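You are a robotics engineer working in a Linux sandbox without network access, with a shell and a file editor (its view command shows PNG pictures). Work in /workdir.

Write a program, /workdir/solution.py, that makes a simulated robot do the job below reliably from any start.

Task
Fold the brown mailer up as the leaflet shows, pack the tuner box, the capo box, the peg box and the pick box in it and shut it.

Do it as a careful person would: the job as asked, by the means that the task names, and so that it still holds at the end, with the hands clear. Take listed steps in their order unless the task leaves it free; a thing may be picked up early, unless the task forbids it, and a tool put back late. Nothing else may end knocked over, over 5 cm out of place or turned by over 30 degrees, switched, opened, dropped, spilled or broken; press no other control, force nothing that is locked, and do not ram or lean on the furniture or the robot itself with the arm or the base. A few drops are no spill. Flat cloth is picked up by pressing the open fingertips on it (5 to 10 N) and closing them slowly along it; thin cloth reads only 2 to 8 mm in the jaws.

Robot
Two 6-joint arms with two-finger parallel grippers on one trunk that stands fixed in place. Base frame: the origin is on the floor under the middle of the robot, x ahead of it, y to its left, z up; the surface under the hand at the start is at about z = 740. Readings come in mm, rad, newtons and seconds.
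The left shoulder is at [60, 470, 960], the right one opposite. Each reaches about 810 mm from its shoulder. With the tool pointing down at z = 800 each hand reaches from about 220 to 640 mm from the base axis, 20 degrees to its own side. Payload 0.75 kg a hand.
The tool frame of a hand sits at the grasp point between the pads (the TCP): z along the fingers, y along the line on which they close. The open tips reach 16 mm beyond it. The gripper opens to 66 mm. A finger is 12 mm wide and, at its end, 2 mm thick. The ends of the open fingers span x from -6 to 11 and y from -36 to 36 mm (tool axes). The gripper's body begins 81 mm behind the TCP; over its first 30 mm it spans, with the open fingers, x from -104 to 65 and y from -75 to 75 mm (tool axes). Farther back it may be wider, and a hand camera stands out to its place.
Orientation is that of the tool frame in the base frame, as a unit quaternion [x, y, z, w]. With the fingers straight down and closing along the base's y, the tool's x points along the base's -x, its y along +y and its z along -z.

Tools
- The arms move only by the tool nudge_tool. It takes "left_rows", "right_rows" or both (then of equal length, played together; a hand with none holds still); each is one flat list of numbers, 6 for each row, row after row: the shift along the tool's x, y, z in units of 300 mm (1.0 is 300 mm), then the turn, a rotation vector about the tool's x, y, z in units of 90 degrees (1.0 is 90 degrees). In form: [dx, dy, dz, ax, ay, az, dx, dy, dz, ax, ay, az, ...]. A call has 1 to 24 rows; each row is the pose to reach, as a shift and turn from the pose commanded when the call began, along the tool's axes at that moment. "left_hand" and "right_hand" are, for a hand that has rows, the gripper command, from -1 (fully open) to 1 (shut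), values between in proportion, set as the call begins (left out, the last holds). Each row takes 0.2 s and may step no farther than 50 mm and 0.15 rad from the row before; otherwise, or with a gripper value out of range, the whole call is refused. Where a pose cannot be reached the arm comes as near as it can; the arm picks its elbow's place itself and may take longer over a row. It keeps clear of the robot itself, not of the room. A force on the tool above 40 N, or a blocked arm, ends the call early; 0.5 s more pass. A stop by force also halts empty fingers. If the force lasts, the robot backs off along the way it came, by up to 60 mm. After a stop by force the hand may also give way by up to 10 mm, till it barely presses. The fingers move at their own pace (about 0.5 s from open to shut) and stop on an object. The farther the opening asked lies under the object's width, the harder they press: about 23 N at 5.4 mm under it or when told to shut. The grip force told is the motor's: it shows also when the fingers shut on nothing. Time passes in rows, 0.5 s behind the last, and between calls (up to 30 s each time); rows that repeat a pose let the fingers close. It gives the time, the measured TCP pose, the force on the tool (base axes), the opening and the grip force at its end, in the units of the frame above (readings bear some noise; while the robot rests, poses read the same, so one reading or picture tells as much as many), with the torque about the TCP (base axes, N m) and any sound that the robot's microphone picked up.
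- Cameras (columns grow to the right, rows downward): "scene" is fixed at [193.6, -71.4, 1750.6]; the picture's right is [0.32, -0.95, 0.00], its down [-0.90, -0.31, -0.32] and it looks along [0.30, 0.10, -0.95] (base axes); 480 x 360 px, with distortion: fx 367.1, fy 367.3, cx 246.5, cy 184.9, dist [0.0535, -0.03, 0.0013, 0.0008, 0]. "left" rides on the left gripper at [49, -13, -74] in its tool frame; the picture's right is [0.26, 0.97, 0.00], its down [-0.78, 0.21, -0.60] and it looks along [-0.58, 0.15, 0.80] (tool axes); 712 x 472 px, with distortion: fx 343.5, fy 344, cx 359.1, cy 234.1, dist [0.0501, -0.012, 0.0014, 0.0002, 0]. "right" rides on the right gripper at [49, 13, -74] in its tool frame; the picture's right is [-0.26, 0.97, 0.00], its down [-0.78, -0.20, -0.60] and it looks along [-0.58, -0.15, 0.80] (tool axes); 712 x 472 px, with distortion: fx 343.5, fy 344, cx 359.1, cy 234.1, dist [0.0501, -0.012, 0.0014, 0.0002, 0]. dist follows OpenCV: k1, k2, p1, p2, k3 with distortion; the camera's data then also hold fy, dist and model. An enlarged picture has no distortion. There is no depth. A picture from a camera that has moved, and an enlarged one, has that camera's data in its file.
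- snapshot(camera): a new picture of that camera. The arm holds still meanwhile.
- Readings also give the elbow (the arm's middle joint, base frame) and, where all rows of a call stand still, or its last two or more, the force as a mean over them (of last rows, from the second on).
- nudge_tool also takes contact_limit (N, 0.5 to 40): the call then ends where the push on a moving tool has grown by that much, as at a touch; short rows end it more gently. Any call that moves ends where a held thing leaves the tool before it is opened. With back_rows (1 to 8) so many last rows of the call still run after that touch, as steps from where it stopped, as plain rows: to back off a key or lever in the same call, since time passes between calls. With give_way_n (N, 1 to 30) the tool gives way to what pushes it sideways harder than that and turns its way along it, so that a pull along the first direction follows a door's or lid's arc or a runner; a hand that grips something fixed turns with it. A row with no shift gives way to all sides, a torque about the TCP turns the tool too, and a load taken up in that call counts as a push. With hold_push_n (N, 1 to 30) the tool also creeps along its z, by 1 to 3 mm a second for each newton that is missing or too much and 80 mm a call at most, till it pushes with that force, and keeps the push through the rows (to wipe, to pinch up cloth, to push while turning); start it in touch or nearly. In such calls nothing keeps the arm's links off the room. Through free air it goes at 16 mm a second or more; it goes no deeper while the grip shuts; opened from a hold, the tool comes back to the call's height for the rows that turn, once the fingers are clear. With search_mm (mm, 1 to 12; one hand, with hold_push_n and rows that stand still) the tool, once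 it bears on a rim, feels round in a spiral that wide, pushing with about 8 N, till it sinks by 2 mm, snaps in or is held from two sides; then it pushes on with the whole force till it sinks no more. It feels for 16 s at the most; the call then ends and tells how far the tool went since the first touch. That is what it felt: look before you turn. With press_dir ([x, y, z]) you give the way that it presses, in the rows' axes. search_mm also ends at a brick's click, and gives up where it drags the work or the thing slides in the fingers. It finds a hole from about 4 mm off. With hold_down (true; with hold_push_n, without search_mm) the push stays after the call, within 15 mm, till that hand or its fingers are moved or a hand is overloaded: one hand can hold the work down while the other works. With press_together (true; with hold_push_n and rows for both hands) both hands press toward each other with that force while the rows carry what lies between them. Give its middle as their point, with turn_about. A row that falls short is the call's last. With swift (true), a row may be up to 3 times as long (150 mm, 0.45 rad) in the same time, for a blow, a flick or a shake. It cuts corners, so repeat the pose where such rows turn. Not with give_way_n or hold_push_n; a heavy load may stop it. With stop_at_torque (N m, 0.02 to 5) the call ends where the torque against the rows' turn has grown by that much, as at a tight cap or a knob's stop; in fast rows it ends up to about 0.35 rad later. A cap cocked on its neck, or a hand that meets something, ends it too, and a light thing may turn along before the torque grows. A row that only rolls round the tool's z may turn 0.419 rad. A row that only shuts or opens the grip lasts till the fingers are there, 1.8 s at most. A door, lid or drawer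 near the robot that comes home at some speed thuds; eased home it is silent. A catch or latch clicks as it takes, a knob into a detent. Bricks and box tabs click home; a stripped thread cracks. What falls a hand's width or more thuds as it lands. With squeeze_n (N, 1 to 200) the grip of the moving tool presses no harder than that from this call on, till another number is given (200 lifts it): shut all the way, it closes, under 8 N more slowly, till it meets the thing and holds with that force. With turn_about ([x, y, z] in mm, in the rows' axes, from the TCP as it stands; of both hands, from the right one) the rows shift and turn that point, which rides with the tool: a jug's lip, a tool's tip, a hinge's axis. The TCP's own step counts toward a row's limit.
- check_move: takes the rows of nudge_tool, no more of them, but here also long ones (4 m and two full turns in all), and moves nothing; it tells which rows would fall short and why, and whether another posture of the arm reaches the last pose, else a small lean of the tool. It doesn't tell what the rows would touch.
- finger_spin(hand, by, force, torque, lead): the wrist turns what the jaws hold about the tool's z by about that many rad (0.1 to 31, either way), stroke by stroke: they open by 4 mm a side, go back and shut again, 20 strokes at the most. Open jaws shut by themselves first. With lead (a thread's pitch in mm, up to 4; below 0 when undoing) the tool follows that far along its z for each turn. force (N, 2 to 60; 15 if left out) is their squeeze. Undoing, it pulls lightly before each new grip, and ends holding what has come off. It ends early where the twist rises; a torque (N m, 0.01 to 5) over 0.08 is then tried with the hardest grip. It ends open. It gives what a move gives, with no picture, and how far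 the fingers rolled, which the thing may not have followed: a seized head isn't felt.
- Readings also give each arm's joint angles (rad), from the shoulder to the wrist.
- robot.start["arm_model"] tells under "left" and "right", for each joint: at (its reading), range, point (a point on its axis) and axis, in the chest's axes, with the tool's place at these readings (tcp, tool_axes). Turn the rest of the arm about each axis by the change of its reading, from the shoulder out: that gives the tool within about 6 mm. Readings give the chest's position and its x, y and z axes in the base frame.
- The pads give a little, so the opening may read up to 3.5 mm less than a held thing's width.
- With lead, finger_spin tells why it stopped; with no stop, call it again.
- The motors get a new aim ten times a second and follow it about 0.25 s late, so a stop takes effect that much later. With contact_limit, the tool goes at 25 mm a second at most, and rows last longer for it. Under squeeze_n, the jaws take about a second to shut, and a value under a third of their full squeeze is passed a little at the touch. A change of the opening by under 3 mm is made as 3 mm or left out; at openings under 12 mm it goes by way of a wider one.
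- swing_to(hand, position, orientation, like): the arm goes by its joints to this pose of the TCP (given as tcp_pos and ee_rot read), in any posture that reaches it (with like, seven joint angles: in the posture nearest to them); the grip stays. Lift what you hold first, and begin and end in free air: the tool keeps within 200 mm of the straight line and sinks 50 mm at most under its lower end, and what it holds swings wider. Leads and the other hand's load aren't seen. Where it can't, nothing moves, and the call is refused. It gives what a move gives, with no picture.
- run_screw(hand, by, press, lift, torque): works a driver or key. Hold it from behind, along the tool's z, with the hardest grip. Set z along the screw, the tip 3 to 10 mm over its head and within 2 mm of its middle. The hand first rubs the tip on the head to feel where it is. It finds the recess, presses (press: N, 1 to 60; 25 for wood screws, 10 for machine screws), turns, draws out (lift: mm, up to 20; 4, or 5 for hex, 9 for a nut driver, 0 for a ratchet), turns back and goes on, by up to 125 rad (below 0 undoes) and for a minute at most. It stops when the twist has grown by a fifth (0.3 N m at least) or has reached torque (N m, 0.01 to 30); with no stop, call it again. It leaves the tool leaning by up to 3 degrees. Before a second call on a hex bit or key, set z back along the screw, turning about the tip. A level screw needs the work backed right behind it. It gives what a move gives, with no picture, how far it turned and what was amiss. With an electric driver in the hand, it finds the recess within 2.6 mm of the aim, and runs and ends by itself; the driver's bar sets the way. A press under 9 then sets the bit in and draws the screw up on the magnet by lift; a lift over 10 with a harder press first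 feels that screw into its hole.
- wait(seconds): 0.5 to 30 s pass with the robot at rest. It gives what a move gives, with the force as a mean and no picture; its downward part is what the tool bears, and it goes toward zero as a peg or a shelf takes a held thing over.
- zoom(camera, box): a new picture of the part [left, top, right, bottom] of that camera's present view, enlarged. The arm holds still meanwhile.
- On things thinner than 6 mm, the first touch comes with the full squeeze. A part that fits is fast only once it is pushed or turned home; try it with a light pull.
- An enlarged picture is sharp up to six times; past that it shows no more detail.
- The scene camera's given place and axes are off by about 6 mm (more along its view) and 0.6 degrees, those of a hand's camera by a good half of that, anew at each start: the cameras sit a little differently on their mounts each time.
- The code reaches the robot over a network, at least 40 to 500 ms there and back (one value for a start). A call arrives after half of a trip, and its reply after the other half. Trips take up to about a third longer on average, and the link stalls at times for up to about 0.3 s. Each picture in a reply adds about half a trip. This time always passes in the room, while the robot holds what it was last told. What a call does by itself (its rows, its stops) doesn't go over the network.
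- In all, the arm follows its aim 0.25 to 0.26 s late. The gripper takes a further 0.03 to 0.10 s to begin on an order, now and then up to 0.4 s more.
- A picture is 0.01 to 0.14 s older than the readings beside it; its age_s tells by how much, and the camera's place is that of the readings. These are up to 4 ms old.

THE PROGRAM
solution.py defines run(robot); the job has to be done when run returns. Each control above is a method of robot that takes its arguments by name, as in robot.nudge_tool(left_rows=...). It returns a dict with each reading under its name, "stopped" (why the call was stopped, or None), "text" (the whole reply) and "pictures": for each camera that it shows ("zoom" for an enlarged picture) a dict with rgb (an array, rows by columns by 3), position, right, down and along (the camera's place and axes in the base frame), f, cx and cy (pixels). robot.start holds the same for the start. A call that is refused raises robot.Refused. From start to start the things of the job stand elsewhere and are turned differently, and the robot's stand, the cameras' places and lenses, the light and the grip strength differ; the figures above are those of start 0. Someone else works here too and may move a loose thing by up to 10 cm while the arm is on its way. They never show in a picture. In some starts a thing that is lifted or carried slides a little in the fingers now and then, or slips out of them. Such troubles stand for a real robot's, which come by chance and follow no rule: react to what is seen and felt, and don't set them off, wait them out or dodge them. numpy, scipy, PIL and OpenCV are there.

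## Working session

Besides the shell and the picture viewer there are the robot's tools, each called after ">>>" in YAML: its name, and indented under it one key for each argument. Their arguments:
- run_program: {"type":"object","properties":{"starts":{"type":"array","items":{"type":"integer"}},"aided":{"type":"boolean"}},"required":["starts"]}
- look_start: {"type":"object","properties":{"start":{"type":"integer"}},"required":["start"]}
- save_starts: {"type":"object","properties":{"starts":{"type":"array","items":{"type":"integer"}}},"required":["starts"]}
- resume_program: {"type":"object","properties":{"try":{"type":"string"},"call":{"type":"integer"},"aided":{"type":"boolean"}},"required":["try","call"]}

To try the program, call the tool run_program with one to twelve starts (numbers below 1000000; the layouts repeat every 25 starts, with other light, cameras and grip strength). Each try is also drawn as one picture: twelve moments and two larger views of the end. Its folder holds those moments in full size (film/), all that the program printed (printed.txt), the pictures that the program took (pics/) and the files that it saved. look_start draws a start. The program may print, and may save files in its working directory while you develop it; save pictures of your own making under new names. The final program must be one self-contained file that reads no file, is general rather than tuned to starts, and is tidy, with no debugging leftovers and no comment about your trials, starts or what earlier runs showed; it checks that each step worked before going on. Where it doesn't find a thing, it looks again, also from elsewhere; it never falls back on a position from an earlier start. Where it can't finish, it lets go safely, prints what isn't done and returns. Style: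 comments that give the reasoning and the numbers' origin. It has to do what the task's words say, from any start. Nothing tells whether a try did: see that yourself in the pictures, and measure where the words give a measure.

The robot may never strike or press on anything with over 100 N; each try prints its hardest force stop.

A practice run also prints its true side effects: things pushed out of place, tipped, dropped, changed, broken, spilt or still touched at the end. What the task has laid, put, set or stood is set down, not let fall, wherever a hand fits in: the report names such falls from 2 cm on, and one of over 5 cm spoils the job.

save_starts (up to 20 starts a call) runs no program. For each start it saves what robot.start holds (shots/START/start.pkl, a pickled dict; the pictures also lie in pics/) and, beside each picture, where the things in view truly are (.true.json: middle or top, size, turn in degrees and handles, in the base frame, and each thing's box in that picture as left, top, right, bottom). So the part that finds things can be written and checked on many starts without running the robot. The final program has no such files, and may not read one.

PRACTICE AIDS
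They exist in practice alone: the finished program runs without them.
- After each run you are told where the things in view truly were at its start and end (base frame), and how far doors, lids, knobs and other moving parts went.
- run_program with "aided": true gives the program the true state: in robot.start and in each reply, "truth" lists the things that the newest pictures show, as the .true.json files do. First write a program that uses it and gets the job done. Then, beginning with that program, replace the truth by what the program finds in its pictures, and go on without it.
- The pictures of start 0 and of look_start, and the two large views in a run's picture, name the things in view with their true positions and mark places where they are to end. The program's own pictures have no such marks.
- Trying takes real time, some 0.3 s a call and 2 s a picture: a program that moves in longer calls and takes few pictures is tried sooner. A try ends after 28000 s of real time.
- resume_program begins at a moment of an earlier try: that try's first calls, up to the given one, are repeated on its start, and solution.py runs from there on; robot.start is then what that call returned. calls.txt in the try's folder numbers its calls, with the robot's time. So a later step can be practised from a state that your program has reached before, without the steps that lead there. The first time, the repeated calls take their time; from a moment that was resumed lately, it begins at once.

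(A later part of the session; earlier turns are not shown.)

```bash
cd /workdir/w; cat src/d_see.py src/e_look.py
```

```text
from c_model import *
# --------------------------------------------------------------------------
# Seeing the mailer. Its faces are brown; the table is grey and its cut edges
# are nearly black, so red minus blue drops to nothing along its outline.
# --------------------------------------------------------------------------


def project(camera, points):
    d = np.asarray(points, float) - camera['position']
    z = np.maximum(d @ camera['along'], 1.0)
    x, y = d @ camera['right'] / z, d @ camera['down'] / z
    if camera.get('dist') is not None:
        k1, k2, p1, p2, k3 = camera['dist']
        r2 = np.minimum(x * x + y * y, 3.0)
        g = 1 + k1 * r2 + k2 * r2 ** 2 + k3 * r2 ** 3
        x, y = (x * g + 2 * p1 * x * y + p2 * (r2 + 2 * x * x),
                y * g + p1 * (r2 + 2 * y * y) + 2 * p2 * x * y)
    return np.stack([camera['f'] * x + camera['cx'], camera.get('fy', camera['f']) * y + camera['cy']], -1)


def view_axes(camera):
    return np.column_stack([camera['right'], camera['down'], camera['along']])


def shifted(camera, by):
    """The camera moved by by[:3] (mm) and turned by by[3:] (rad)."""
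    view = rot(by[3:]) @ view_axes(camera)
    return dict(camera, position=camera['position'] + by[:3], right=view[:, 0], down=view[:, 1], along=view[:, 2])


def sample(image, pixels, outside=0.0):
    return map_coordinates(image, [pixels[..., 1], pixels[..., 0]], order=1, cval=outside)


def table_colour(rgb):
    """The table is the commonest of the bright things that are least brown."""
    f = cv2.GaussianBlur(rgb.astype(np.float32), (0, 0), 1.5)
    grey, warmth = f.mean(2), np.log((f[..., 0] + 4) / (f[..., 2] + 4))
    bright = grey > 0.6 * np.percentile(grey, 90)
    return np.median(f[bright & (warmth < np.percentile(warmth[bright], 10) + 0.1)], 0)


class Sight:
    """A picture with its true camera, its colours taken relative to the table's."""

    def __init__(self, camera, white=None):
        self.camera = camera
        white = table_colour(camera['rgb']) if white is None else white
        self.colour = cv2.GaussianBlur(camera['rgb'].astype(np.float32), (0, 0), 0.7) / white.astype(np.float32)
        self.brown = self.colour[..., 0] - self.colour[..., 2]
        # The arms are the only broad dark grey things; what they hide counts neither way.
        dark = (self.colour.mean(2) < 0.42) & (self.brown < 0.05)
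        arms = cv2.morphologyEx(dark.astype(np.uint8), cv2.MORPH_OPEN, np.ones((9, 9), np.uint8))
        self.brown[cv2.dilate(arms, np.ones((7, 7), np.uint8)) > 0] = np.nan


def make_marks(spacing=4.0):
    """Points along all panel borders: panel number, flat place, outward normal."""
    marks, fences = [], []
    for number, (_, _, _, outline) in enumerate(PANELS.values()):
        outline = np.array(outline, np.float32)
        if cv2.contourArea(outline, True) < 0:
            outline = outline[::-1]
        for a, b in zip(outline, np.roll(outline, -1, 0)):
            length = np.linalg.norm(b - a)
            t, n = (b - a) / length, int((length - 3) / spacing)
            marks += [(number, *(a + t * (1.5 + (k + 0.5) / n * (length - 3))), 0, t[1], -t[0], 0) for k in range(n)]
        hull = cv2.convexHull(outline)[:, 0].astype(float)
        sides = np.roll(hull, -1, 0) - hull
        normals = sides[:, ::-1] * [1, -1] / np.linalg.norm(sides, axis=1)[:, None]
        fences.append((normals, (normals * hull).sum(1)))
    marks = np.array(marks, float)
    return marks[:, 0].astype(int), marks[:, 1:4], marks[:, 4:7], fences


MARK_PANEL, MARK_AT, MARK_OUT, FENCES = make_marks()


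def panel_poses(mailer):
    placed = mailer.placed().values()
    return np.array([R for R, _ in placed]), np.array([t for _, t in placed])


def first_hit(poses, eye, targets):
    """For rays from the eye: how far along (1 is the target) a card face is met, and whose."""
    nearest, whose = np.full(len(targets), np.inf), np.full(len(targets), -1)
    for number, (R, t, (normals, limits)) in enumerate(zip(*poses, FENCES)):
        start, ray = (eye - t) @ R, (targets - eye) @ R
        far = (np.sign(start[2]) * CARD / 2 - start[2]) / (ray[:, 2] + 1e-12)
        hit = (far > 0) & (far < nearest) & ((start[:2] + far[:, None] * ray[:, :2]) @ normals.T < limits).all(1)
        nearest[hit], whose[hit] = far[hit], number
    return nearest, whose


class Border:
    """The marks at which a camera sees a brown face end, for one state of the mailer."""

    def __init__(self, mailer, camera):
        poses = panel_poses(mailer)
        R, t = poses[0][MARK_PANEL], poses[1][MARK_PANEL]
        eye, normal = camera['position'], R[:, :, 2]
        flat = MARK_AT + np.outer(np.sign(((eye - t) * normal).sum(1)), UP) * CARD / 2
        at, out = np.einsum('nij,nj->ni', R, flat) + t, np.einsum('nij,nj->ni', R, MARK_OUT)
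        distance = np.linalg.norm(at - eye, axis=1)
        ray, pixel = (at - eye) / distance[:, None], distance / camera['f']
        across = np.cross(np.cross(normal, out), ray)
        across /= np.linalg.norm(across, axis=1)[:, None]
        across *= np.sign((across * out).sum(1))[:, None]
        step = across * pixel[:, None]
        seen = (first_hit(poses, eye, at - 0.5 * step)[1] == MARK_PANEL) & (first_hit(poses, eye, at - 3 * step)[1] >= 0)
        # Just outside there has to be no other face, or else the panel's own dark cut edge.
        band = -CARD * np.sign(flat[:, 2]) * (normal * across).sum(1) / pixel
        beyond = np.minimum(first_hit(poses, eye, at + step)[0], first_hit(poses, eye, at + 3 * step)[0])
        keep = seen & (np.isinf(beyond) | (band > 1.8) & ((beyond - 1) * distance > 6))
        self.panel, self.flat, self.at = MARK_PANEL[keep], flat[keep], at[keep]
        self.pixels = project(camera, self.at)
        self.normals = project(camera, self.at + step[keep]) - self.pixels
        along = project(camera, self.at + np.cross(normal, out)[keep]) - self.pixels
        along /= np.linalg.norm(along, axis=1)[:, None]
        self.normals -= along * (self.normals * along).sum(1)[:, None]
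        self.normals /= np.linalg.norm(self.normals, axis=1)[:, None]

    def points(self, mailer):
        R, t = panel_poses(mailer)
        return np.einsum('nij,nj->ni', R[self.panel], self.flat) + t[self.panel]

    def match(self, sight, reach):
        """Search `reach` pixels either way. Returns the pixels found, which were, and which were in view."""
        steps = np.arange(-reach - 2, reach + 2.01, 0.5)
        brown = sample(sight.brown, self.pixels[:, None] + steps[None, :, None] * self.normals[:, None], np.nan)
        inner, outer = brown[:, :-8], np.minimum(brown[:, 8:], brown[:, 6:-2])
        drop = np.nan_to_num(brown[:, 2:-6] - brown[:, 6:-2])
        score = drop * ((outer < 0.55 * inner) & (inner > 0.05)) * (1 - 0.3 * (steps[4:-4] / reach) ** 2)
        rows, best = np.arange(len(score)), score.argmax(1)
        k = np.clip(best, 1, score.shape[1] - 2)
        a, b, c = drop[rows, k - 1], drop[rows, k], drop[rows, k + 1]
        offset = steps[4 + k] + 0.5 * np.clip((a - c) / (2 * (a - 2 * b + c) - 1e-9), -1, 1)
        found = (k == best) & (score[rows, k] > 0.025)
        return self.pixels + offset[:, None] * self.normals, found, np.isfinite(brown[:, len(steps) // 2])


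def robust_step(misses, x, spread, scale):
    """One Gauss-Newton step on pixel misses, with a prior of the given spread round 0."""
    e = misses(x)
    J = np.column_stack([(misses(x + d) - e) / d.sum() for d in np.diag(spread * 0.01)])
    weights = 1 / (1 + (e / scale) ** 2)
    H = J.T @ (J * weights[:, None]) + np.diag(spread ** -2.0)
    return x - np.linalg.solve(H, J.T @ (weights * e) + x / spread ** 2), H


def locate_camera(sight, mailer):
    """Where a camera stood, from its view of the flat blank: (camera, information matrix) or None."""
    told = sight.camera
    # An arm's pose is off by up to 6 degrees: first try picture shifts and rolls that large.
    mask = cv2.GaussianBlur(np.nan_to_num(np.clip(sight.brown / 0.2, 0, 1) * 2 - 1), (0, 0), 3)
    shifts = np.mgrid[-60:61:6, -60:61:6].reshape(2, -1).T
    best, x = -np.inf, np.zeros(6)
    for roll in np.radians(np.arange(-8, 9, 2)):
        border = Border(mailer, shifted(told, np.r_[0, 0, 0, roll * told['along']]))
        at = border.pixels + shifts[:, None]
        score = (sample(mask, at - 5 * border.normals) - sample(mask, at + 5 * border.normals)).sum(1)
        if score.max() > best:
            best, (du, dv) = score.max(), 0.85 * shifts[score.argmax()] / told['f']
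            x[3:] = roll * told['along'] + dv * told['right'] - du * told['down']
    for reach in (20, 12, 8, 5, 4, 3):
        border = Border(mailer, shifted(told, x))
        pixels, found, in_view = border.match(sight, reach)
        if found.sum() < 60:
            return None

        def misses(by):
            return ((project(shifted(told, by), border.at) - pixels) * border.normals).sum(1)[found]

        for _ in range(3):
            x, H = robust_step(misses, x, np.array([15, 15, 15, 0.1, 0.1, 0.1]), max(0.7, reach / 6))
    if (np.abs(misses(x)) < 1).sum() < 0.7 * in_view.sum():
        return None
    return shifted(told, x), H


def refine(sights, mailer, spread, reaches=(8, 5, 3, 3)):
    """Fit the named parts of the state; `spread` tells how far each may be off."""
    names, x = list(spread), np.zeros(len(spread))

    def state(by):
        return mailer.but(**{name: mailer[name] + d for name, d in zip(names, by)})

    for reach in reaches:
        borders = [Border(state(x), sight.camera) for sight in sights]
        matches = [border.match(sight, reach) for border, sight in zip(borders, sights)]

        def misses(by):
            return np.concatenate([((project(s.camera, b.points(state(by))) - m[0]) * b.normals).sum(1)[m[1]]
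                                   for s, b, m in zip(sights, borders, matches)])

        for _ in range(2):
            x, _ = robust_step(misses, x, np.array(list(spread.values()), float), max(0.7, reach / 5))
    return state(x)


def agreement(sights, mailer, names=PANELS):
    """How many border marks of these panels are in view, and the share of them that is seen in place."""
    numbers = [list(PANELS).index(name) for name in names]
    hits = total = 0
    for sight in sights:
        border = Border(mailer, sight.camera)
        pixels, found, in_view = border.match(sight, 3)
        mine = np.isin(border.panel, numbers) & in_view
        hits += (mine & found & (np.linalg.norm(pixels - border.pixels, axis=1) < 1.5)).sum()
        total += mine.sum()
    return total, hits / max(total, 1)


from d_see import *
# --------------------------------------------------------------------------
# Looking and calibrating.
# --------------------------------------------------------------------------
POSE = ('x', 'y', 'yaw')

# Views of the flat blank for calibration, as for the left hand: lean of the
# fingers toward the robot and toward the other side (as slopes), roll (rad),
# the camera's distance, and how far left of the middle it looks. They differ
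# in every joint and span the postures in which the hands then work.
CALIBRATION_VIEWS = ((0, 0.35, 0, 330, 60), (-0.1, 0.5, 1.5, 280, 30), (0, 1.2, 1.5, 260, 90),
                     (0, 1.4, 0, 260, 90), (0.3, 1.0, 0.4, 260, 20), (-0.5, 0.9, -1.3, 260, 60),
                     (0.3, 0.3, -1.2, 280, 110), (-0.6, 0.1, 2.4, 260, 110))


def find_blank(sight):
    """The flat blank anywhere within reach, by matching its shape on a map of the table."""
    cell, reach = 4.0, 75                       # mm; cells from the middle to the farthest corner
    xs, ys = np.arange(-100, 900, cell), np.arange(-600, 600, cell)
    ground = np.stack([*np.meshgrid(xs, ys, indexing='ij'), np.full((len(xs), len(ys)), TABLE)], -1)
    brown = sample(sight.brown, project(sight.camera, ground), np.nan)
    brown = np.nan_to_num(np.clip(brown / 0.2, 0, 1) * 2 - 1).astype(np.float32)
    best = -np.inf, None
    for yaw in range(-180, 180, 4):
        shape = np.zeros((2 * reach + 1,) * 2, np.uint8)
        for _, _, _, outline in PANELS.values():
            corners = np.array(outline) @ rot_z(np.radians(yaw))[:2, :2].T / cell + reach
            cv2.fillPoly(shape, [np.round(corners[:, ::-1]).astype(np.int32)], 1)
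        # Only a band each side of the outline counts, so the wooden floor gains nothing.
        brush = np.ones((7, 7), np.uint8)
        pattern = 2.0 * shape - cv2.erode(shape, brush) - cv2.dilate(shape, brush)
        score = cv2.matchTemplate(brown, pattern.astype(np.float32), cv2.TM_CCORR)
        i, j = np.unravel_index(score.argmax(), score.shape)
        if score[i, j] > best[0]:
            best = score[i, j], Mailer(x=xs[i + reach], y=ys[j + reach], yaw=float(yaw))
    return refine([sight], best[1], dict(x=10, y=10, yaw=5))


class Eyes(Arms):
    """The arms with their cameras and what is known of the mailer."""

    def __init__(self, robot):
        super().__init__(robot)
        self.scene = dict(robot.start['pictures']['scene'])
        self.scene_error = np.zeros(6)
        self.mailer = None

    def overview(self):
        return Sight(shifted(self.robot.snapshot(camera='scene')['pictures']['scene'], self.scene_error))

    def close_view(self, points):
        """An enlarged scene picture that just holds these points."""
        pixels = project(shifted(self.scene, self.scene_error), points)
        size = np.array(self.scene['rgb'].shape[1::-1], float)
        middle = (pixels.max(0) + pixels.min(0)) / 2
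        half = size / 2 * np.clip(((np.ptp(pixels, axis=0) + 12) / size).max(), 1 / 6, 1)
        middle = np.clip(middle, half, size - half)
        box = [int(round(v)) for v in (*(middle - half), *(middle + half))]
        return Sight(shifted(self.robot.zoom(camera='scene', box=box)['pictures']['zoom'], self.scene_error))

    def mailer_view(self, mailer=None, names=PANELS):
        placed = (mailer or self.mailer).placed()
        return self.close_view([placed[n][0] @ [*p, 0] + placed[n][1] for n in names for p in PANELS[n][3]])

    def hand_view(self, side):
        arm = self.arm[side]
        return Sight(arm.camera(self.robot.snapshot(camera=arm.name)['pictures'][arm.name]))

    def look_for_blank(self):
        """Find the flat blank with the scene camera. Returns the close view too."""
        for _ in range(3):
            rough = find_blank(self.overview())
            sight = self.mailer_view(rough)
            located = locate_camera(sight, rough)
            if located:
                return refine([sight], rough, dict(x=10, y=10, yaw=5)), sight
            self.park()
        raise Trouble('the flat mailer was not found')

    def calibration_views(self, side, blank):
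        arm, views = self.arm[side], []
        for back, across, roll, distance, v in CALIBRATION_VIEWS:
            R = frame([-back, -side * across, -1], [0, 1, 0]) @ rot_z(side * roll)
            eye = blank.point([20, 0, 0]) + [0, side * v, 0] - distance * R @ unit([-0.35, 0, 0.93])
            eye[0] = max(eye[0], 270)           # off the robot's deck
            p = eye - R @ arm.mount[0]
            p[2] = max(p[2], TABLE + 100)
            while (q := arm.joints_for((p, R))) is None or q[2] < 0.6:
                p += [-3, 10 * side, 0]         # back toward the shoulder till the elbow is bent
                if abs(p[1]) > 400:
                    break
            else:
                self.swing({side: [(p, R)]})
                sight = self.hand_view(side)
                located = locate_camera(sight, blank)
                if located:
                    # Edge noise of half a pixel, plus what the arm model can't explain.
                    spread = np.linalg.inv(located[1]) / 4 + np.diag([0.3] * 3 + [0.001] * 3) ** 2
                    views.append((arm, arm.q.copy(), located[0], np.linalg.cholesky(np.linalg.inv(spread)).T))
        self.park(side)
        return views

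    def calibrate(self):
        """Use the flat blank as a target to find the errors of both arms and all cameras."""
        n = len(ERROR_SPREAD)
        spread = np.r_[ERROR_SPREAD, ERROR_SPREAD, 12, 12, 0.02]
        for _ in range(4):
            blank, sight = self.look_for_blank()
            views = {side: self.calibration_views(side, blank) for side in HAND}
            after, _ = self.look_for_blank()
            if max(abs(after[k] - blank[k]) for k in POSE) > 1 or min(map(len, views.values())) < 5:
                continue                        # it was moved meanwhile, or badly seen
            middle = blank.point([0, 0, 0])

            def corrected(camera, x):
                """A camera located against the blank, when the blank truly lies x[-3:] farther."""
                lever = camera['position'] - middle
                return shifted(camera, np.r_[rot_z(x[-1]) @ lever - lever + [x[-3], x[-2], 0], 0, 0, x[-1]])

            def misses(x):
                out = [x / spread]
                for arm, q, located, weight in views[LEFT] + views[RIGHT]:
                    model = arm.camera({}, q, x[:n] if arm.side == LEFT else x[n:2 * n])
                    seen = corrected(located, x)
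                    out.append(weight @ np.r_[model['position'] - seen['position'],
                                              rotvec(view_axes(model) @ view_axes(seen).T)])
                return np.concatenate(out)

            fit = least_squares(misses, 0 * spread, x_scale=spread, loss='soft_l1', f_scale=3, max_nfev=12)
            if np.median(np.abs(fit.fun[len(spread):])) > 2:
                continue
            x = fit.x
            self.arm[LEFT].errors, self.arm[RIGHT].errors = x[:n], x[n:2 * n]
            seen, told = corrected(locate_camera(sight, blank)[0], x), sight.camera
            self.scene_error = np.r_[seen['position'] - told['position'], rotvec(view_axes(seen) @ view_axes(told).T)]
            self.mailer = blank.but(x=blank['x'] + x[-3], y=blank['y'] + x[-2], yaw=blank['yaw'] + np.degrees(x[-1]))
            return
        raise Trouble('the arms could not be calibrated on the flat mailer')
```

```bash
cd /workdir/w; cat src/f_fold.py src/g_sides.py
```

```text
from e_look import *
# --------------------------------------------------------------------------
# Folding. Poses are given in the mailer's axes as for the left hand.
# --------------------------------------------------------------------------
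U, V = np.array([1.0, 0, 0]), np.array([0, 1.0, 0])
OPEN, SHUT = 66.0, 0.0
TIP = np.array([2.5, 0, 16])           # the shut fingertips, in the tool's axes
SLIDING = 0.5                          # friction of card on the table
LEVEL, PRESS = -2.5, -13 * UP          # the jaws' tilt with one tip on the card, one on the table
FOR_FRONT = dict(x=350.0, y=45.0, yaw=-10.0)
FOR_BACK = dict(x=360.0, y=20.0, yaw=2.0)


def finger(width, which=1):
    """The inner edge of one fingertip, in the tool's axes."""
    return TIP + [0, which * width / 2, 0]


def leaning(out, back=0.0, jaws=V):
    """Fingers down, the wrist leaning `out` degrees to the hand's side and `back` toward the robot."""
    return frame([sin(back) / cos(back), -sin(out) / cos(out), -1], jaws)


class Folder(Eyes):

    def at(self, side, uvz, R, tip=TIP, push=NO_PUSH):
        return self.mailer.tcp(side, uvz, R, tip, np.asarray(push, float))

    def slide(self, goal):
        """Drag the mailer with a fingertip each side; they grip it better than the table does."""
        R, press = leaning(30), 4.0
        self.swing({s: [self.at(s, (0, 122, 70), R)] for s in HAND}, jaws={s: SHUT for s in HAND})
        self.move({s: [self.at(s, (0, 122, z), R, push=-f * UP) for z, f in ((10, 0), (CARD, 0), (CARD, press))] for s in HAND})
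        start, ways = self.mailer, {s: [] for s in HAND}
        for t in np.linspace(0, 1, 6):
            self.mailer = start.but(**{k: start[k] + t * (goal[k] - start[k]) for k in POSE})
            for s in HAND:
                ways[s].append(self.at(s, (0, 122, CARD), R, push=-press * UP))
        for s, way in ways.items():
            steps = np.diff([pose.p for pose in way], axis=0)
            ways[s] = [Pose(p, R, push + SLIDING * press * step / (np.linalg.norm(step) + 0.1))
                       for (p, R, push), step in zip(way, [steps[0], *steps])]
        self.move(ways, step=8)
        R = leaning(30)
        self.move({s: [self.at(s, (0, 122, z), R) for z in (CARD, 10, 70)] for s in HAND})

    def track(self, **spread):
        sight = self.mailer_view()
        self.mailer = refine([sight], self.mailer, dict(dict(x=5, y=5, yaw=3), **spread), (12, 8, 5, 3, 3))
        return sight

    def shift(self, by):
        """The mailer has been dragged this far along its own axes."""
        x, y, _ = self.mailer.point(by)
        self.mailer = self.mailer.but(x=x, y=y)

    def note(self, side, tag='', tip=TIP):
        pass

    def hold(self, side, u, v, out=45, force=7):
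        """Pin the mailer down with shut fingertips."""
        R = leaning(out)
        self.swing({side: [self.at(side, (u, v, 50), R)]}, jaws={side: SHUT})
        self.move({side: [self.at(side, (u, v, z), R, push=-f * UP) for z, f in ((10, 0), (CARD + 1, 0), (CARD + 1, force))]})

    def lift_off(self, side, by=50):
        p, R, _ = self.arm[side].aim()
        self.move({side: [(p, R), (p + 12 * UP, R), (p + by * UP, R)]})

    def tip_at(self, side, tip=TIP):
        """Where a tool point is, in the mailer's axes as for the left hand."""
        p, R = self.arm[side].pose()
        return self.mailer.local(p + R @ (tip * [1, side, 1])) * [1, side, 1]

    def pinch_pose(self, side, pinned, out, tilt, width, push=NO_PUSH, roll=1, back=0):
        """The inner fingertip at `pinned`, the outer one farther out and `tilt` degrees up."""
        jaws = out * cos(tilt) + UP * sin(tilt)
        R = frame((out * sin(tilt) - UP * cos(tilt)) * cos(back) + U * sin(back), roll * jaws)
        return self.at(side, pinned + jaws * (width + 2) / 2, R, push=push)

    def take_edge(self, side, crease, out, r, roll, back, most):
        """One fingertip pressed down just behind a flat panel's crease, the other against its cut edge.

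        Returns where the first one is. `most` is the tilt that the hand has to be able to reach from there."""
        pinned, wide, snug = np.array([*crease, CARD]) - 5 * out, r + 9, r + 3

        def pose(by, tilt, width, push=NO_PUSH):
            return self.pinch_pose(side, pinned + by, out, tilt, width, push, roll, back)

        way = [pose(z * UP, -4, wide, -f * UP) for z, f in ((80, 0), (10, 0), (1.5, 0), (1.5, 2.5))]
        self.swing({side: way + [pose(0, most, wide - 20)]}, jaws={side: wide})
        self.move({side: way[1:]})
        self.note(side, 'down')
        # Under a firm press the tips can't slide, so the edge is sought first, 4 mm beyond where it should be.
        self.move({side: [pose(1.5 * UP - 4 * out, -4, snug, -2.5 * UP - 2 * out)] * 2}, step=3, jaws={side: snug}, squeeze_n=8.5)
        self.note(side, 'at edge')
        pinned += out * ((self.tip_at(side) - pinned) @ out - self.arm[side].width / 2 - 1)
        self.move({side: [pose(0, LEVEL, snug, PRESS - 2 * out)]})
        self.note(side, 'pressed')
        return pinned

    def raise_panel(self, side, crease, out, r, angle=0, roll=1, stages=5):
        """Work a panel up until it stands between the shut jaws of one hand."""
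        arm, level, press = self.arm[side], LEVEL, PRESS

        def tilt(first, last, width, push, **options):
            steps = np.linspace(first, last, 2 + int(abs(last - first) / 8))[1:]
            self.move({side: [self.pinch_pose(side, pinned, out, t, width, push, roll) for t in steps]}, **options)

        pinned = self.take_edge(side, crease, out, r, roll, 0, 54)
        for _ in range(stages):
            self.grip({side: r - 12 if angle < 8 else SHUT}, squeeze_n=8.5 if angle < 28 else 14)
            self.grip({side: r - 12 if angle < 8 else SHUT})
            self.note(side, 'pinched')
            width = arm.width
            if width < 35:
                break
            if width > r - 6:
                pinned = pinned + out * ((self.tip_at(side) - pinned) @ out - width / 2 - 1)
            tilt(level, 54, width, press - 3 * out, turn=0.05)
            self.note(side, 'up')
            if arm.width < (r - 14 if angle < 8 else 1):
                return False
            width = arm.width
            tilt(54, 25, width, 0.8 * press, turn=0.05)
            tilt(25, level, min(width + 8, OPEN), 0.8 * press, jaws={side: min(width + 8, OPEN)})
            self.move({side: [self.arm[side].aim()._replace(push=press)]})
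            self.note(side, 'level')
            angle += 18
        else:
            return True
        self.move({side: [self.pinch_pose(side, pinned, out, level, CARD, press, roll)]}, squeeze_n=200, step=3)
        self.note(side, 'shut')
        return True

    def fork_pose(self, side, crease, out, angle, r=10, push=NO_PUSH, roll=-1, mailer=None):
        """The jaws astride a panel that stands at this angle, their tips r from its crease."""
        radial = out * cos(angle) + UP * sin(angle)
        R = frame(-radial, roll * (out * sin(angle) - UP * cos(angle)))
        return (mailer or self.mailer).tcp(side, np.array([*crease, HINGE_Z]) + r * radial, R, TIP, np.array(push, float))

    def lid_grip(self, mailer, push=NO_PUSH, short=0, pitch=0, tip=TIP, at=(WALL_U + 88, 72)):
        """The right hand astride the side edge of the lid, near its crease."""
        R = frame(-(V * cos(26) + U * sin(26)) * cos(pitch) - UP * sin(pitch), UP)
        return mailer.riding(RIGHT, 'lid', at, R, tip + [0, 0, short], mailer.axes() @ push)

    def fold_front(self):
        if not self.raise_panel(LEFT, (-WALL_U, 60), -U, 56.5, roll=-1):
            raise Trouble('front')
        at = self.tip_at(LEFT)
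        self.move({LEFT: [self.fork_pose(LEFT, at[:2], -U, a, at[2] + 1.5, -8 * UP) for a in (95, 105, 115, 125, 132, 138)]})
        self.note(LEFT, 'fork')
        self.move({LEFT: [self.fork_pose(LEFT, at[:2], -U, a, at[2] + 1.5, -3 * UP) for a in (125, 110, 95, 82)]}, turn=0.1)
        self.mailer['front'] = 70
        self.note(LEFT, 'forked')
        self.track(x=10, y=10, yaw=5, front=10)
        self.overfold_front()

    def overfold_front(self):
        """One fingertip pins the floor while the other presses the wall down toward it."""
        def pose(tilt, width, press, z=0):
            return self.pinch_pose(LEFT, np.array([-5, 60, CARD + z]), -U, tilt, width, -press * UP, -1)

        self.move({LEFT: [moved(self.arm[LEFT].aim(), 8 * UP)]}, jaws={LEFT: OPEN})
        self.move({LEFT: [pose(0, OPEN, 0, 7), pose(0, OPEN, 0), pose(0, OPEN, 10), pose(18, OPEN, 10), pose(36, OPEN, 10)]}, step=8)
        self.note(LEFT, 'tilted', finger(68, 1))
        for width in (52, 39, 29):
            self.move({LEFT: [pose(36, width, 10)]}, step=3, jaws={LEFT: width}, squeeze_n=200)
            self.note(LEFT, 'closed', finger(width + 2, 1))
        tilt = 36
        for _ in range(3):
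            u, _, z = self.tip_at(LEFT, finger(self.arm[LEFT].width + 2, -1))
            short = 145 - np.degrees(np.arctan2(z - CARD, -WALL_U - u))
            print('short', short)
            if short < 2:
                break
            width, tilt = width - 3.5, tilt - np.clip(short - 5, -3, 3)
            self.move({LEFT: [pose(tilt, width, 11)]}, step=3, jaws={LEFT: width})
            self.note(LEFT, 'more', finger(width + 2, 1))
        self.robot.wait(seconds=8)
        self.note(LEFT, 'held', finger(width + 2, 1))
        self.move({LEFT: [pose(36, 46, 8)]}, step=4, jaws={LEFT: 46})
        self.move({LEFT: [pose(30, OPEN, 8), pose(15, OPEN, 8), pose(0, OPEN, 6), pose(0, OPEN, 0), pose(0, OPEN, 0, 6)]}, jaws={LEFT: OPEN})
        self.mailer['front'] = 87
        self.note(LEFT, 'released', finger(68, 1))
        self.track(x=10, y=10, yaw=5, front=6)
        self.move({LEFT: [self.fork_pose(LEFT, (-WALL_U, 60), -U, 88, 5)]})
        self.grip({LEFT: SHUT})
        self.note(LEFT, 'gripped')

    def fold_back(self):
        self.shift((self.tip_at(LEFT)[0] + WALL_U) * U)
        at, start = self.tip_at(LEFT), self.mailer

        def fork(angle, lift=0, push=NO_PUSH, r=0):
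            p, R, push = self.fork_pose(LEFT, at[:2], -U, angle, at[2] - HINGE_Z + r, push)
            return Pose(p + lift * UP, R, push)

        def scoop(v):
            return self.lid_grip(start, pitch=36, tip=finger(50, -1) - [0, 5, 0], at=(WALL_U + 88 + (v - 72) * 0.3, v))

        def carry(pitch, push=NO_PUSH, **state):
            self.mailer = start.but(**state)
            return self.lid_grip(self.mailer, push, pitch=pitch, tip=finger(50, -1) + [0, 1.5, 0], at=(WALL_U + 88, 68))

        self.move({LEFT: [fork(90), fork(92, 60, UP)]}, step=6)
        self.note(LEFT, 'lifted')
        p, R, _ = scoop(145)
        self.swing({RIGHT: [(p + 70 * UP, R)] + [self.lid_grip(start.but(back=a)) for a in (30, 60, 90, 120)]}, jaws={RIGHT: 50})
        self.move({RIGHT: [scoop(145), scoop(100)]}, step=6)
        self.note(RIGHT, 'under', finger(50, -1))
        self.move({LEFT: [fork(86)], RIGHT: [carry(10, tipped=19)]}, step=5, turn=0.05)
        self.note(RIGHT, 'carried', finger(50, -1))
        self.grip({LEFT: 34})
        self.move({LEFT: [fork(88, r=80)]})
        R = leaning(8, 27, -V)
        self.swing({LEFT: [start.tcp(LEFT, (15, -10, z), R, TIP) for z in (110, 0)]}, jaws={LEFT: SHUT})
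        self.move({LEFT: [start.tcp(LEFT, (15, -10, 30), R, TIP)]})
        self.note(LEFT, 'over')
        for tipped, back, force in ((12, 15, 5), (6, 30, 7), (0, 48, 9)):
            way = {RIGHT: [carry(6, 2 * UP, tipped=tipped, back=back)],
                   LEFT: [start.tcp(LEFT, (15, -10, CARD + 72 * sin(tipped)), R, TIP, -force * UP)]}
            self.move(way, step=4)
            self.note(LEFT, 'break'); self.note(RIGHT, 'break', finger(50, -1))
        self.mailer = start.but(back=56)
        self.move({RIGHT: [self.lid_grip(self.mailer)]}, step=8, jaws={RIGHT: SHUT}, squeeze_n=200)
        self.note(RIGHT, 'gripped')
        if not 1 < self.arm[RIGHT].width < 6:
            raise Trouble('lid missed')
        for a, f in ((66, 1), (76, 2), (86, 4), (96, 6)):
            self.mailer = start.but(back=a)
            self.move({RIGHT: [self.lid_grip(self.mailer, np.array([-2.5, 1, -f]))],
                       LEFT: [start.tcp(LEFT, (15, -10, CARD), R, TIP, np.array([1, -1, -9]))]}, step=6, turn=0.05)
            self.note(RIGHT, 'up')
        drag = np.array([-2, 0, -6])
        self.move({RIGHT: [self.lid_grip(self.mailer, drag)],
                   LEFT: [start.tcp(LEFT, at, R, TIP) for at in ((15, -10, CARD), (11, -10, 15), (-20, 20, 120))]})
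        self.park(LEFT)
        self.note(RIGHT, 'alone')
        for back in (106, 116, 126, 136, 146):
            t = min(1, (back - 96) / 30)
            self.mailer = start.but(back=back, **{k: start[k] + t * (FOR_BACK[k] - start[k]) for k in ('y', 'yaw')})
            self.move({RIGHT: [self.lid_grip(self.mailer, drag, pitch=(106 - back) / 5)]}, step=6, turn=0.05)
            self.note(RIGHT, 'drag')
        self.overview(); self.note(RIGHT, 'drag')
        self.robot.wait(seconds=8)
        self.move({RIGHT: [self.lid_grip(self.mailer.but(back=a), drag * (a - 85) / 50) for a in (130, 115, 100, 87)]})
        self.note(RIGHT, 'back')
        self.mailer['back'] = 86
        self.grip({RIGHT: 30})
        self.move({RIGHT: [self.lid_grip(self.mailer, short=75)]})
        self.note(RIGHT, 'off')
from f_fold import *
# --------------------------------------------------------------------------
# The ears and the rolled side walls.
# --------------------------------------------------------------------------
PIN = np.array([-11.0, 24.0, 0.0])
ALONG = -3.0


def spot(panel, flat, **angles):
    """Where a point of the flat blank gets to at these fold angles, in the mailer's axes."""
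    R, t = Mailer(angles).placed()[panel]
    return R @ flat + t - TABLE * UP


def side_folds(outer, rolled, tag='L'):
    top = rolled * (0.2 + rolled / 600)
    return {'outer' + tag: outer, 'top' + tag: top, 'inner' + tag: rolled - top}


def on_inner_wall(outer, rolled, r, depth=-CARD / 2):
    """A point on the outside of the left inner wall, r from its crease, and the way a finger pushes there."""
    flat, folds = np.array([ALONG, INNER_V + r, depth]), side_folds(outer, rolled)
    at = spot('innerL', flat, **folds)
    return at, spot('innerL', flat + UP, **folds) - at


class Sides(Folder):

    def pin(self, side):
        """Hold the mailer down on its floor, from above and clear of all walls."""
        R = leaning(15, 5, -V)
        way = [self.at(side, PIN + by, R, push=-f * UP)
               for by, f in (([-6, 30, 130], 0), (15 * UP, 0), (CARD * UP, 0), (CARD * UP, 9))]
        self.swing({side: way}, jaws={side: SHUT})
        self.move({side: way[1:]}, step=14)

    def unpin(self, side):
        now, out = self.arm[side].aim(), self.mailer.axes() @ [-6, 30 * side, 130]
        self.move({side: [moved(now, by) for by in (0, 12 * UP, out)]}, step=20)

    def ear_way(self, side, wall):
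        """The way in to an ear, its sweep, and the way out."""
        ear = wall + 'earL'
        if wall == 'front':
            u, jaws, leans = -WALL_U - 27, U, ((0, 47, -3), (150, 45, -5))
        else:
            u, jaws, leans = WALL_U + 30, -V, ((0, 45, -25), (60, 48, 10), (110, 42, 33), (150, 38, 38))
        angles, outs, backs = np.array(leans).T

        def pose(angle, gap=3, push=0):
            flat = np.array([u, EAR_V + 38, -CARD / 2 - gap])
            folds = {wall: self.mailer[wall], ear: angle}
            at = spot(ear, flat, **folds)
            R = leaning(np.interp(angle, angles, outs), np.interp(angle, angles, backs), jaws)
            return self.at(side, at, R, push=push * (spot(ear, flat + UP, **folds) - at))

        back = [pose(a) for a in (130, 110, 90, 72)]
        return ([withdrawn(pose(0, 25), 70), pose(0, 25)], [pose(a, push=1.5) for a in np.linspace(0, 156, 9)],
                back + [withdrawn(back[-1], 70)])

    def fold_ears(self, side):
        ways = {wall: self.ear_way(side, wall) for wall in ('front', 'back')}
        self.swing({side: [pose for way in ways.values() for part in way for pose in part]}, jaws={side: SHUT})
        for wall, (way_in, sweep, way_out) in ways.items():
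            self.move({side: way_in}, step=16, turn=0.1)
            self.note(side, 'at ear')
            self.move({side: sweep}, step=8)
            self.note(side, 'ear')
            self.robot.wait(seconds=6)
            self.mailer[wall + 'ear' + TAG[side]] = 89
            self.mailer[wall] = 70
            self.move({side: way_out}, step=14)

    def stand_walls(self, side):
        """Folding the ears has pushed the end walls outward: push them upright again."""
        ways = {}
        for wall, sign, R, v, r in (('back', 1, leaning(45, -25, -V), 108, 108), ('front', -1, leaning(47, -3, U), 76, 40)):
            flat = np.array([sign * (WALL_U + r), v, 0])
            far, near = (self.at(side, spot(wall, flat - gap * UP, **{wall: angle}), R, push=-f * sign * U)
                         for angle, gap, f in ((66, 28 + 3 * sign, 0), (93, 3, 3)))
            ways[wall] = [withdrawn(far, 105 + 25 * sign), far, near, far, withdrawn(far, 80)]
        self.swing({side: ways['back'] + ways['front']}, jaws={side: SHUT})
        for wall, way in ways.items():
            self.move({side: way[:2]}, step=16, turn=0.1)
            self.note(side, 'behind wall')
            self.mailer[wall] = 90
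            self.move({side: way[2:3]}, step=6)
            self.note(side, 'stood')
            self.mailer[wall] = 86
            self.move({side: way[3:]}, step=16)

    def crease_inner_wall(self, side, times=2):
        """Pinch the flat inner wall between its crease and its edge and tilt it, so that it stays ajar."""
        r = EDGE_V - INNER_V

        def pose(tilt, width, push=PRESS, z=0):
            return self.pinch_pose(side, pinned + z * UP, V, tilt, width, push, -1, 9)

        pinned, wide = self.take_edge(side, (ALONG, INNER_V), V, r, -1, 9, 28), r + 6
        for _ in range(times):
            self.grip({side: r - 12}, squeeze_n=8.5)
            self.note(side, 'pinched')
            width = self.arm[side].width
            self.move({side: [pose(t, width, PRESS - 3 * V) for t in (8, 18, 28)]}, turn=0.05)
            self.note(side, 'up')
            if self.arm[side].width < r - 9:
                raise Trouble('the inner wall slipped from the fingers')
            self.move({side: [pose(t, wide) for t in (12, LEVEL)]}, jaws={side: wide})
            self.note(side, 'level')
        off = [pose(LEVEL, wide + 4, NO_PUSH, z) for z in (0, 50)]
        self.move({side: off + [moved(off[1], self.mailer.axes() @ [0, 50 * side, 60])]}, step=20, jaws={side: OPEN})
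        self.mailer.update(side_folds(0, 10, TAG[side]))

    def raise_side(self, side):
        """Get a finger under the inner wall, grip its edge and raise the whole side by it."""
        width, lean = 26, 47
        lower, R = finger(width + 2, 1), leaning(lean, 0, V)
        plant = [self.at(side, (ALONG, EDGE_V + v, z), R, lower, -f * UP) for v, z, f in ((20, 60, 0), (7, 9, 0), (7, 1.5, 0), (7, 1.5, 2))]

        def held(outer, rolled, push=NO_PUSH, short=0):
            return self.at(side, on_inner_wall(outer, rolled, 45 + short, 0)[0], leaning(min(90 - outer - rolled, lean), 0, V), push=push)

        folds = ((20, 26), (38, 26), (55, 26), (66, 26))
        self.swing({side: plant + [held(*f) for f in folds]}, jaws={side: width})
        self.move({side: plant[1:]})
        self.note(side, 'planted', lower)
        over, pinned = self.mailer.axes() @ V * side, self.arm[-side].aim()
        self.move({-side: [moved(pinned, by * over, pinned.push + f * over) for by, f in ((0, 5), (16, 5), (15, 0))]}, step=4)
        self.note(-side, 'dragged')
        self.mailer['x'] += 16 * over[0]
        self.mailer['y'] += 16 * over[1]
        self.mailer.update(side_folds(6, 18, TAG[side]))
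        self.move({side: [moved(plant[-1], 3 * UP, 2 * UP - over), self.at(side, on_inner_wall(6, 18, 43)[0], R, lower, UP - V)]}, step=6)
        self.note(side, 'under', lower)
        self.mailer.update(side_folds(8, 28, TAG[side]))
        self.grip({side: SHUT}, squeeze_n=200)
        self.note(side, 'gripped')
        if self.arm[side].width < 1:
            raise Trouble('the fingers did not get under the inner wall')
        for f in folds:
            self.mailer.update(side_folds(*f, TAG[side]))
            self.move({side: [held(*f, 2 * on_inner_wall(*f, 45)[1])]}, step=8)
            self.note(side, 'raised')
        self.robot.wait(seconds=3)
        self.mailer.update(side_folds(35, 15, TAG[side]))
        self.move({side: [held(50, 20), held(38, 16)]})
        self.grip({side: 30})
        self.move({side: [held(38, 16, short=50)]}, step=15)
        self.note(side, 'let go')

    def roll_side(self, side):
        def stage(outer, rolled, r, lean, gap, push=2.5):
            """The inner fingertip on the inner wall, the outer one `gap` off the outer wall."""
            at, normal = on_inner_wall(outer, rolled, r)
            width = min((OUTER_V + CARD / 2 + gap - at[1]) / cos(lean) - 2, 58)
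            return self.at(side, at, leaning(lean, 9, -V), finger(width + 2, 1), push * normal), width

        sweep = [(outer, rolled, 44, min(8 + outer / 5, 25), 99)
                 for outer, rolled in ((40, 22), (57, 26), (74, 28), (87, 32), (90, 46), (90, 62), (90, 80))]
        behind = self.at(side, (ALONG, 210, 45), leaning(13, 9, -V), finger(60, 1))
        self.swing({side: [withdrawn(behind, 70), behind] + [stage(*s)[0] for s in sweep] + [self.at(side, (ALONG, 90, 12), leaning(-4, 9, -V))]}, jaws={side: 58})
        self.move({side: [behind]}, step=14)
        self.note(side, 'behind', finger(60, 1))
        for s in sweep:
            self.mailer.update(side_folds(*s[:2], TAG[side]))
            self.move({side: [stage(*s)[0]]}, step=8)
            self.note(side, 'roll', finger(60, 1))
        for s in ((90, 95, 42, 25, 1), (90, 112, 41, 21, 0), (90, 130, 40, 16, 0), None, (90, 150, 42, 7, 0)):
            if s is None:
                self.unpin(-side)
                self.park(-side)
                continue
            pose, width = stage(*s)
            self.mailer.update(side_folds(*s[:2], TAG[side]))
            self.move({side: [pose]}, step=5, jaws={side: width}, squeeze_n=200)
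            self.note(side, 'pinch', finger(width + 2, 1))
            if self.arm[side].pose()[0][2] > pose.p[2] + 8:
                raise Trouble('jam')
        self.seat_tabs(side)

    def seat_tabs(self, side):
        """Squeeze the double wall low down, so that its tabs ride over the floor, then press them into their slots."""
        def pose(width, z, lean=0, press=0):
            return self.at(side, (ALONG, OUTER_V - width / 2, z), leaning(lean, 9, -V), push=-press * UP)

        self.heard = []
        for width in (36, 25, 17):
            self.move({side: [pose(width, 9, 3)]}, step=4, jaws={side: width})
            self.note(side, 'low')
        self.mailer.update(side_folds(90, 180, TAG[side]))
        for _ in range(5):
            self.move({side: [pose(8.5, 10, 4)]}, step=4, jaws={side: SHUT})
            self.grip({side: SHUT})
            self.note(side, 'shut')
            self.move({side: [pose(8.5, 9, 4, 20), pose(8.5, 9, -4, 23), pose(8.5, 9, -4, 23)]}, turn=0.03)
            self.note(side, 'pressed')
            self.move({side: [pose(8.5, 10, 0)]})
            self.grip({side: 20})
            self.note(side, 'opened')
            if self.heard.count('click') >= 2:
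                break
        self.move({side: [pose(8.5, 85)]}, step=14)
        self.note(side, 'off')
```

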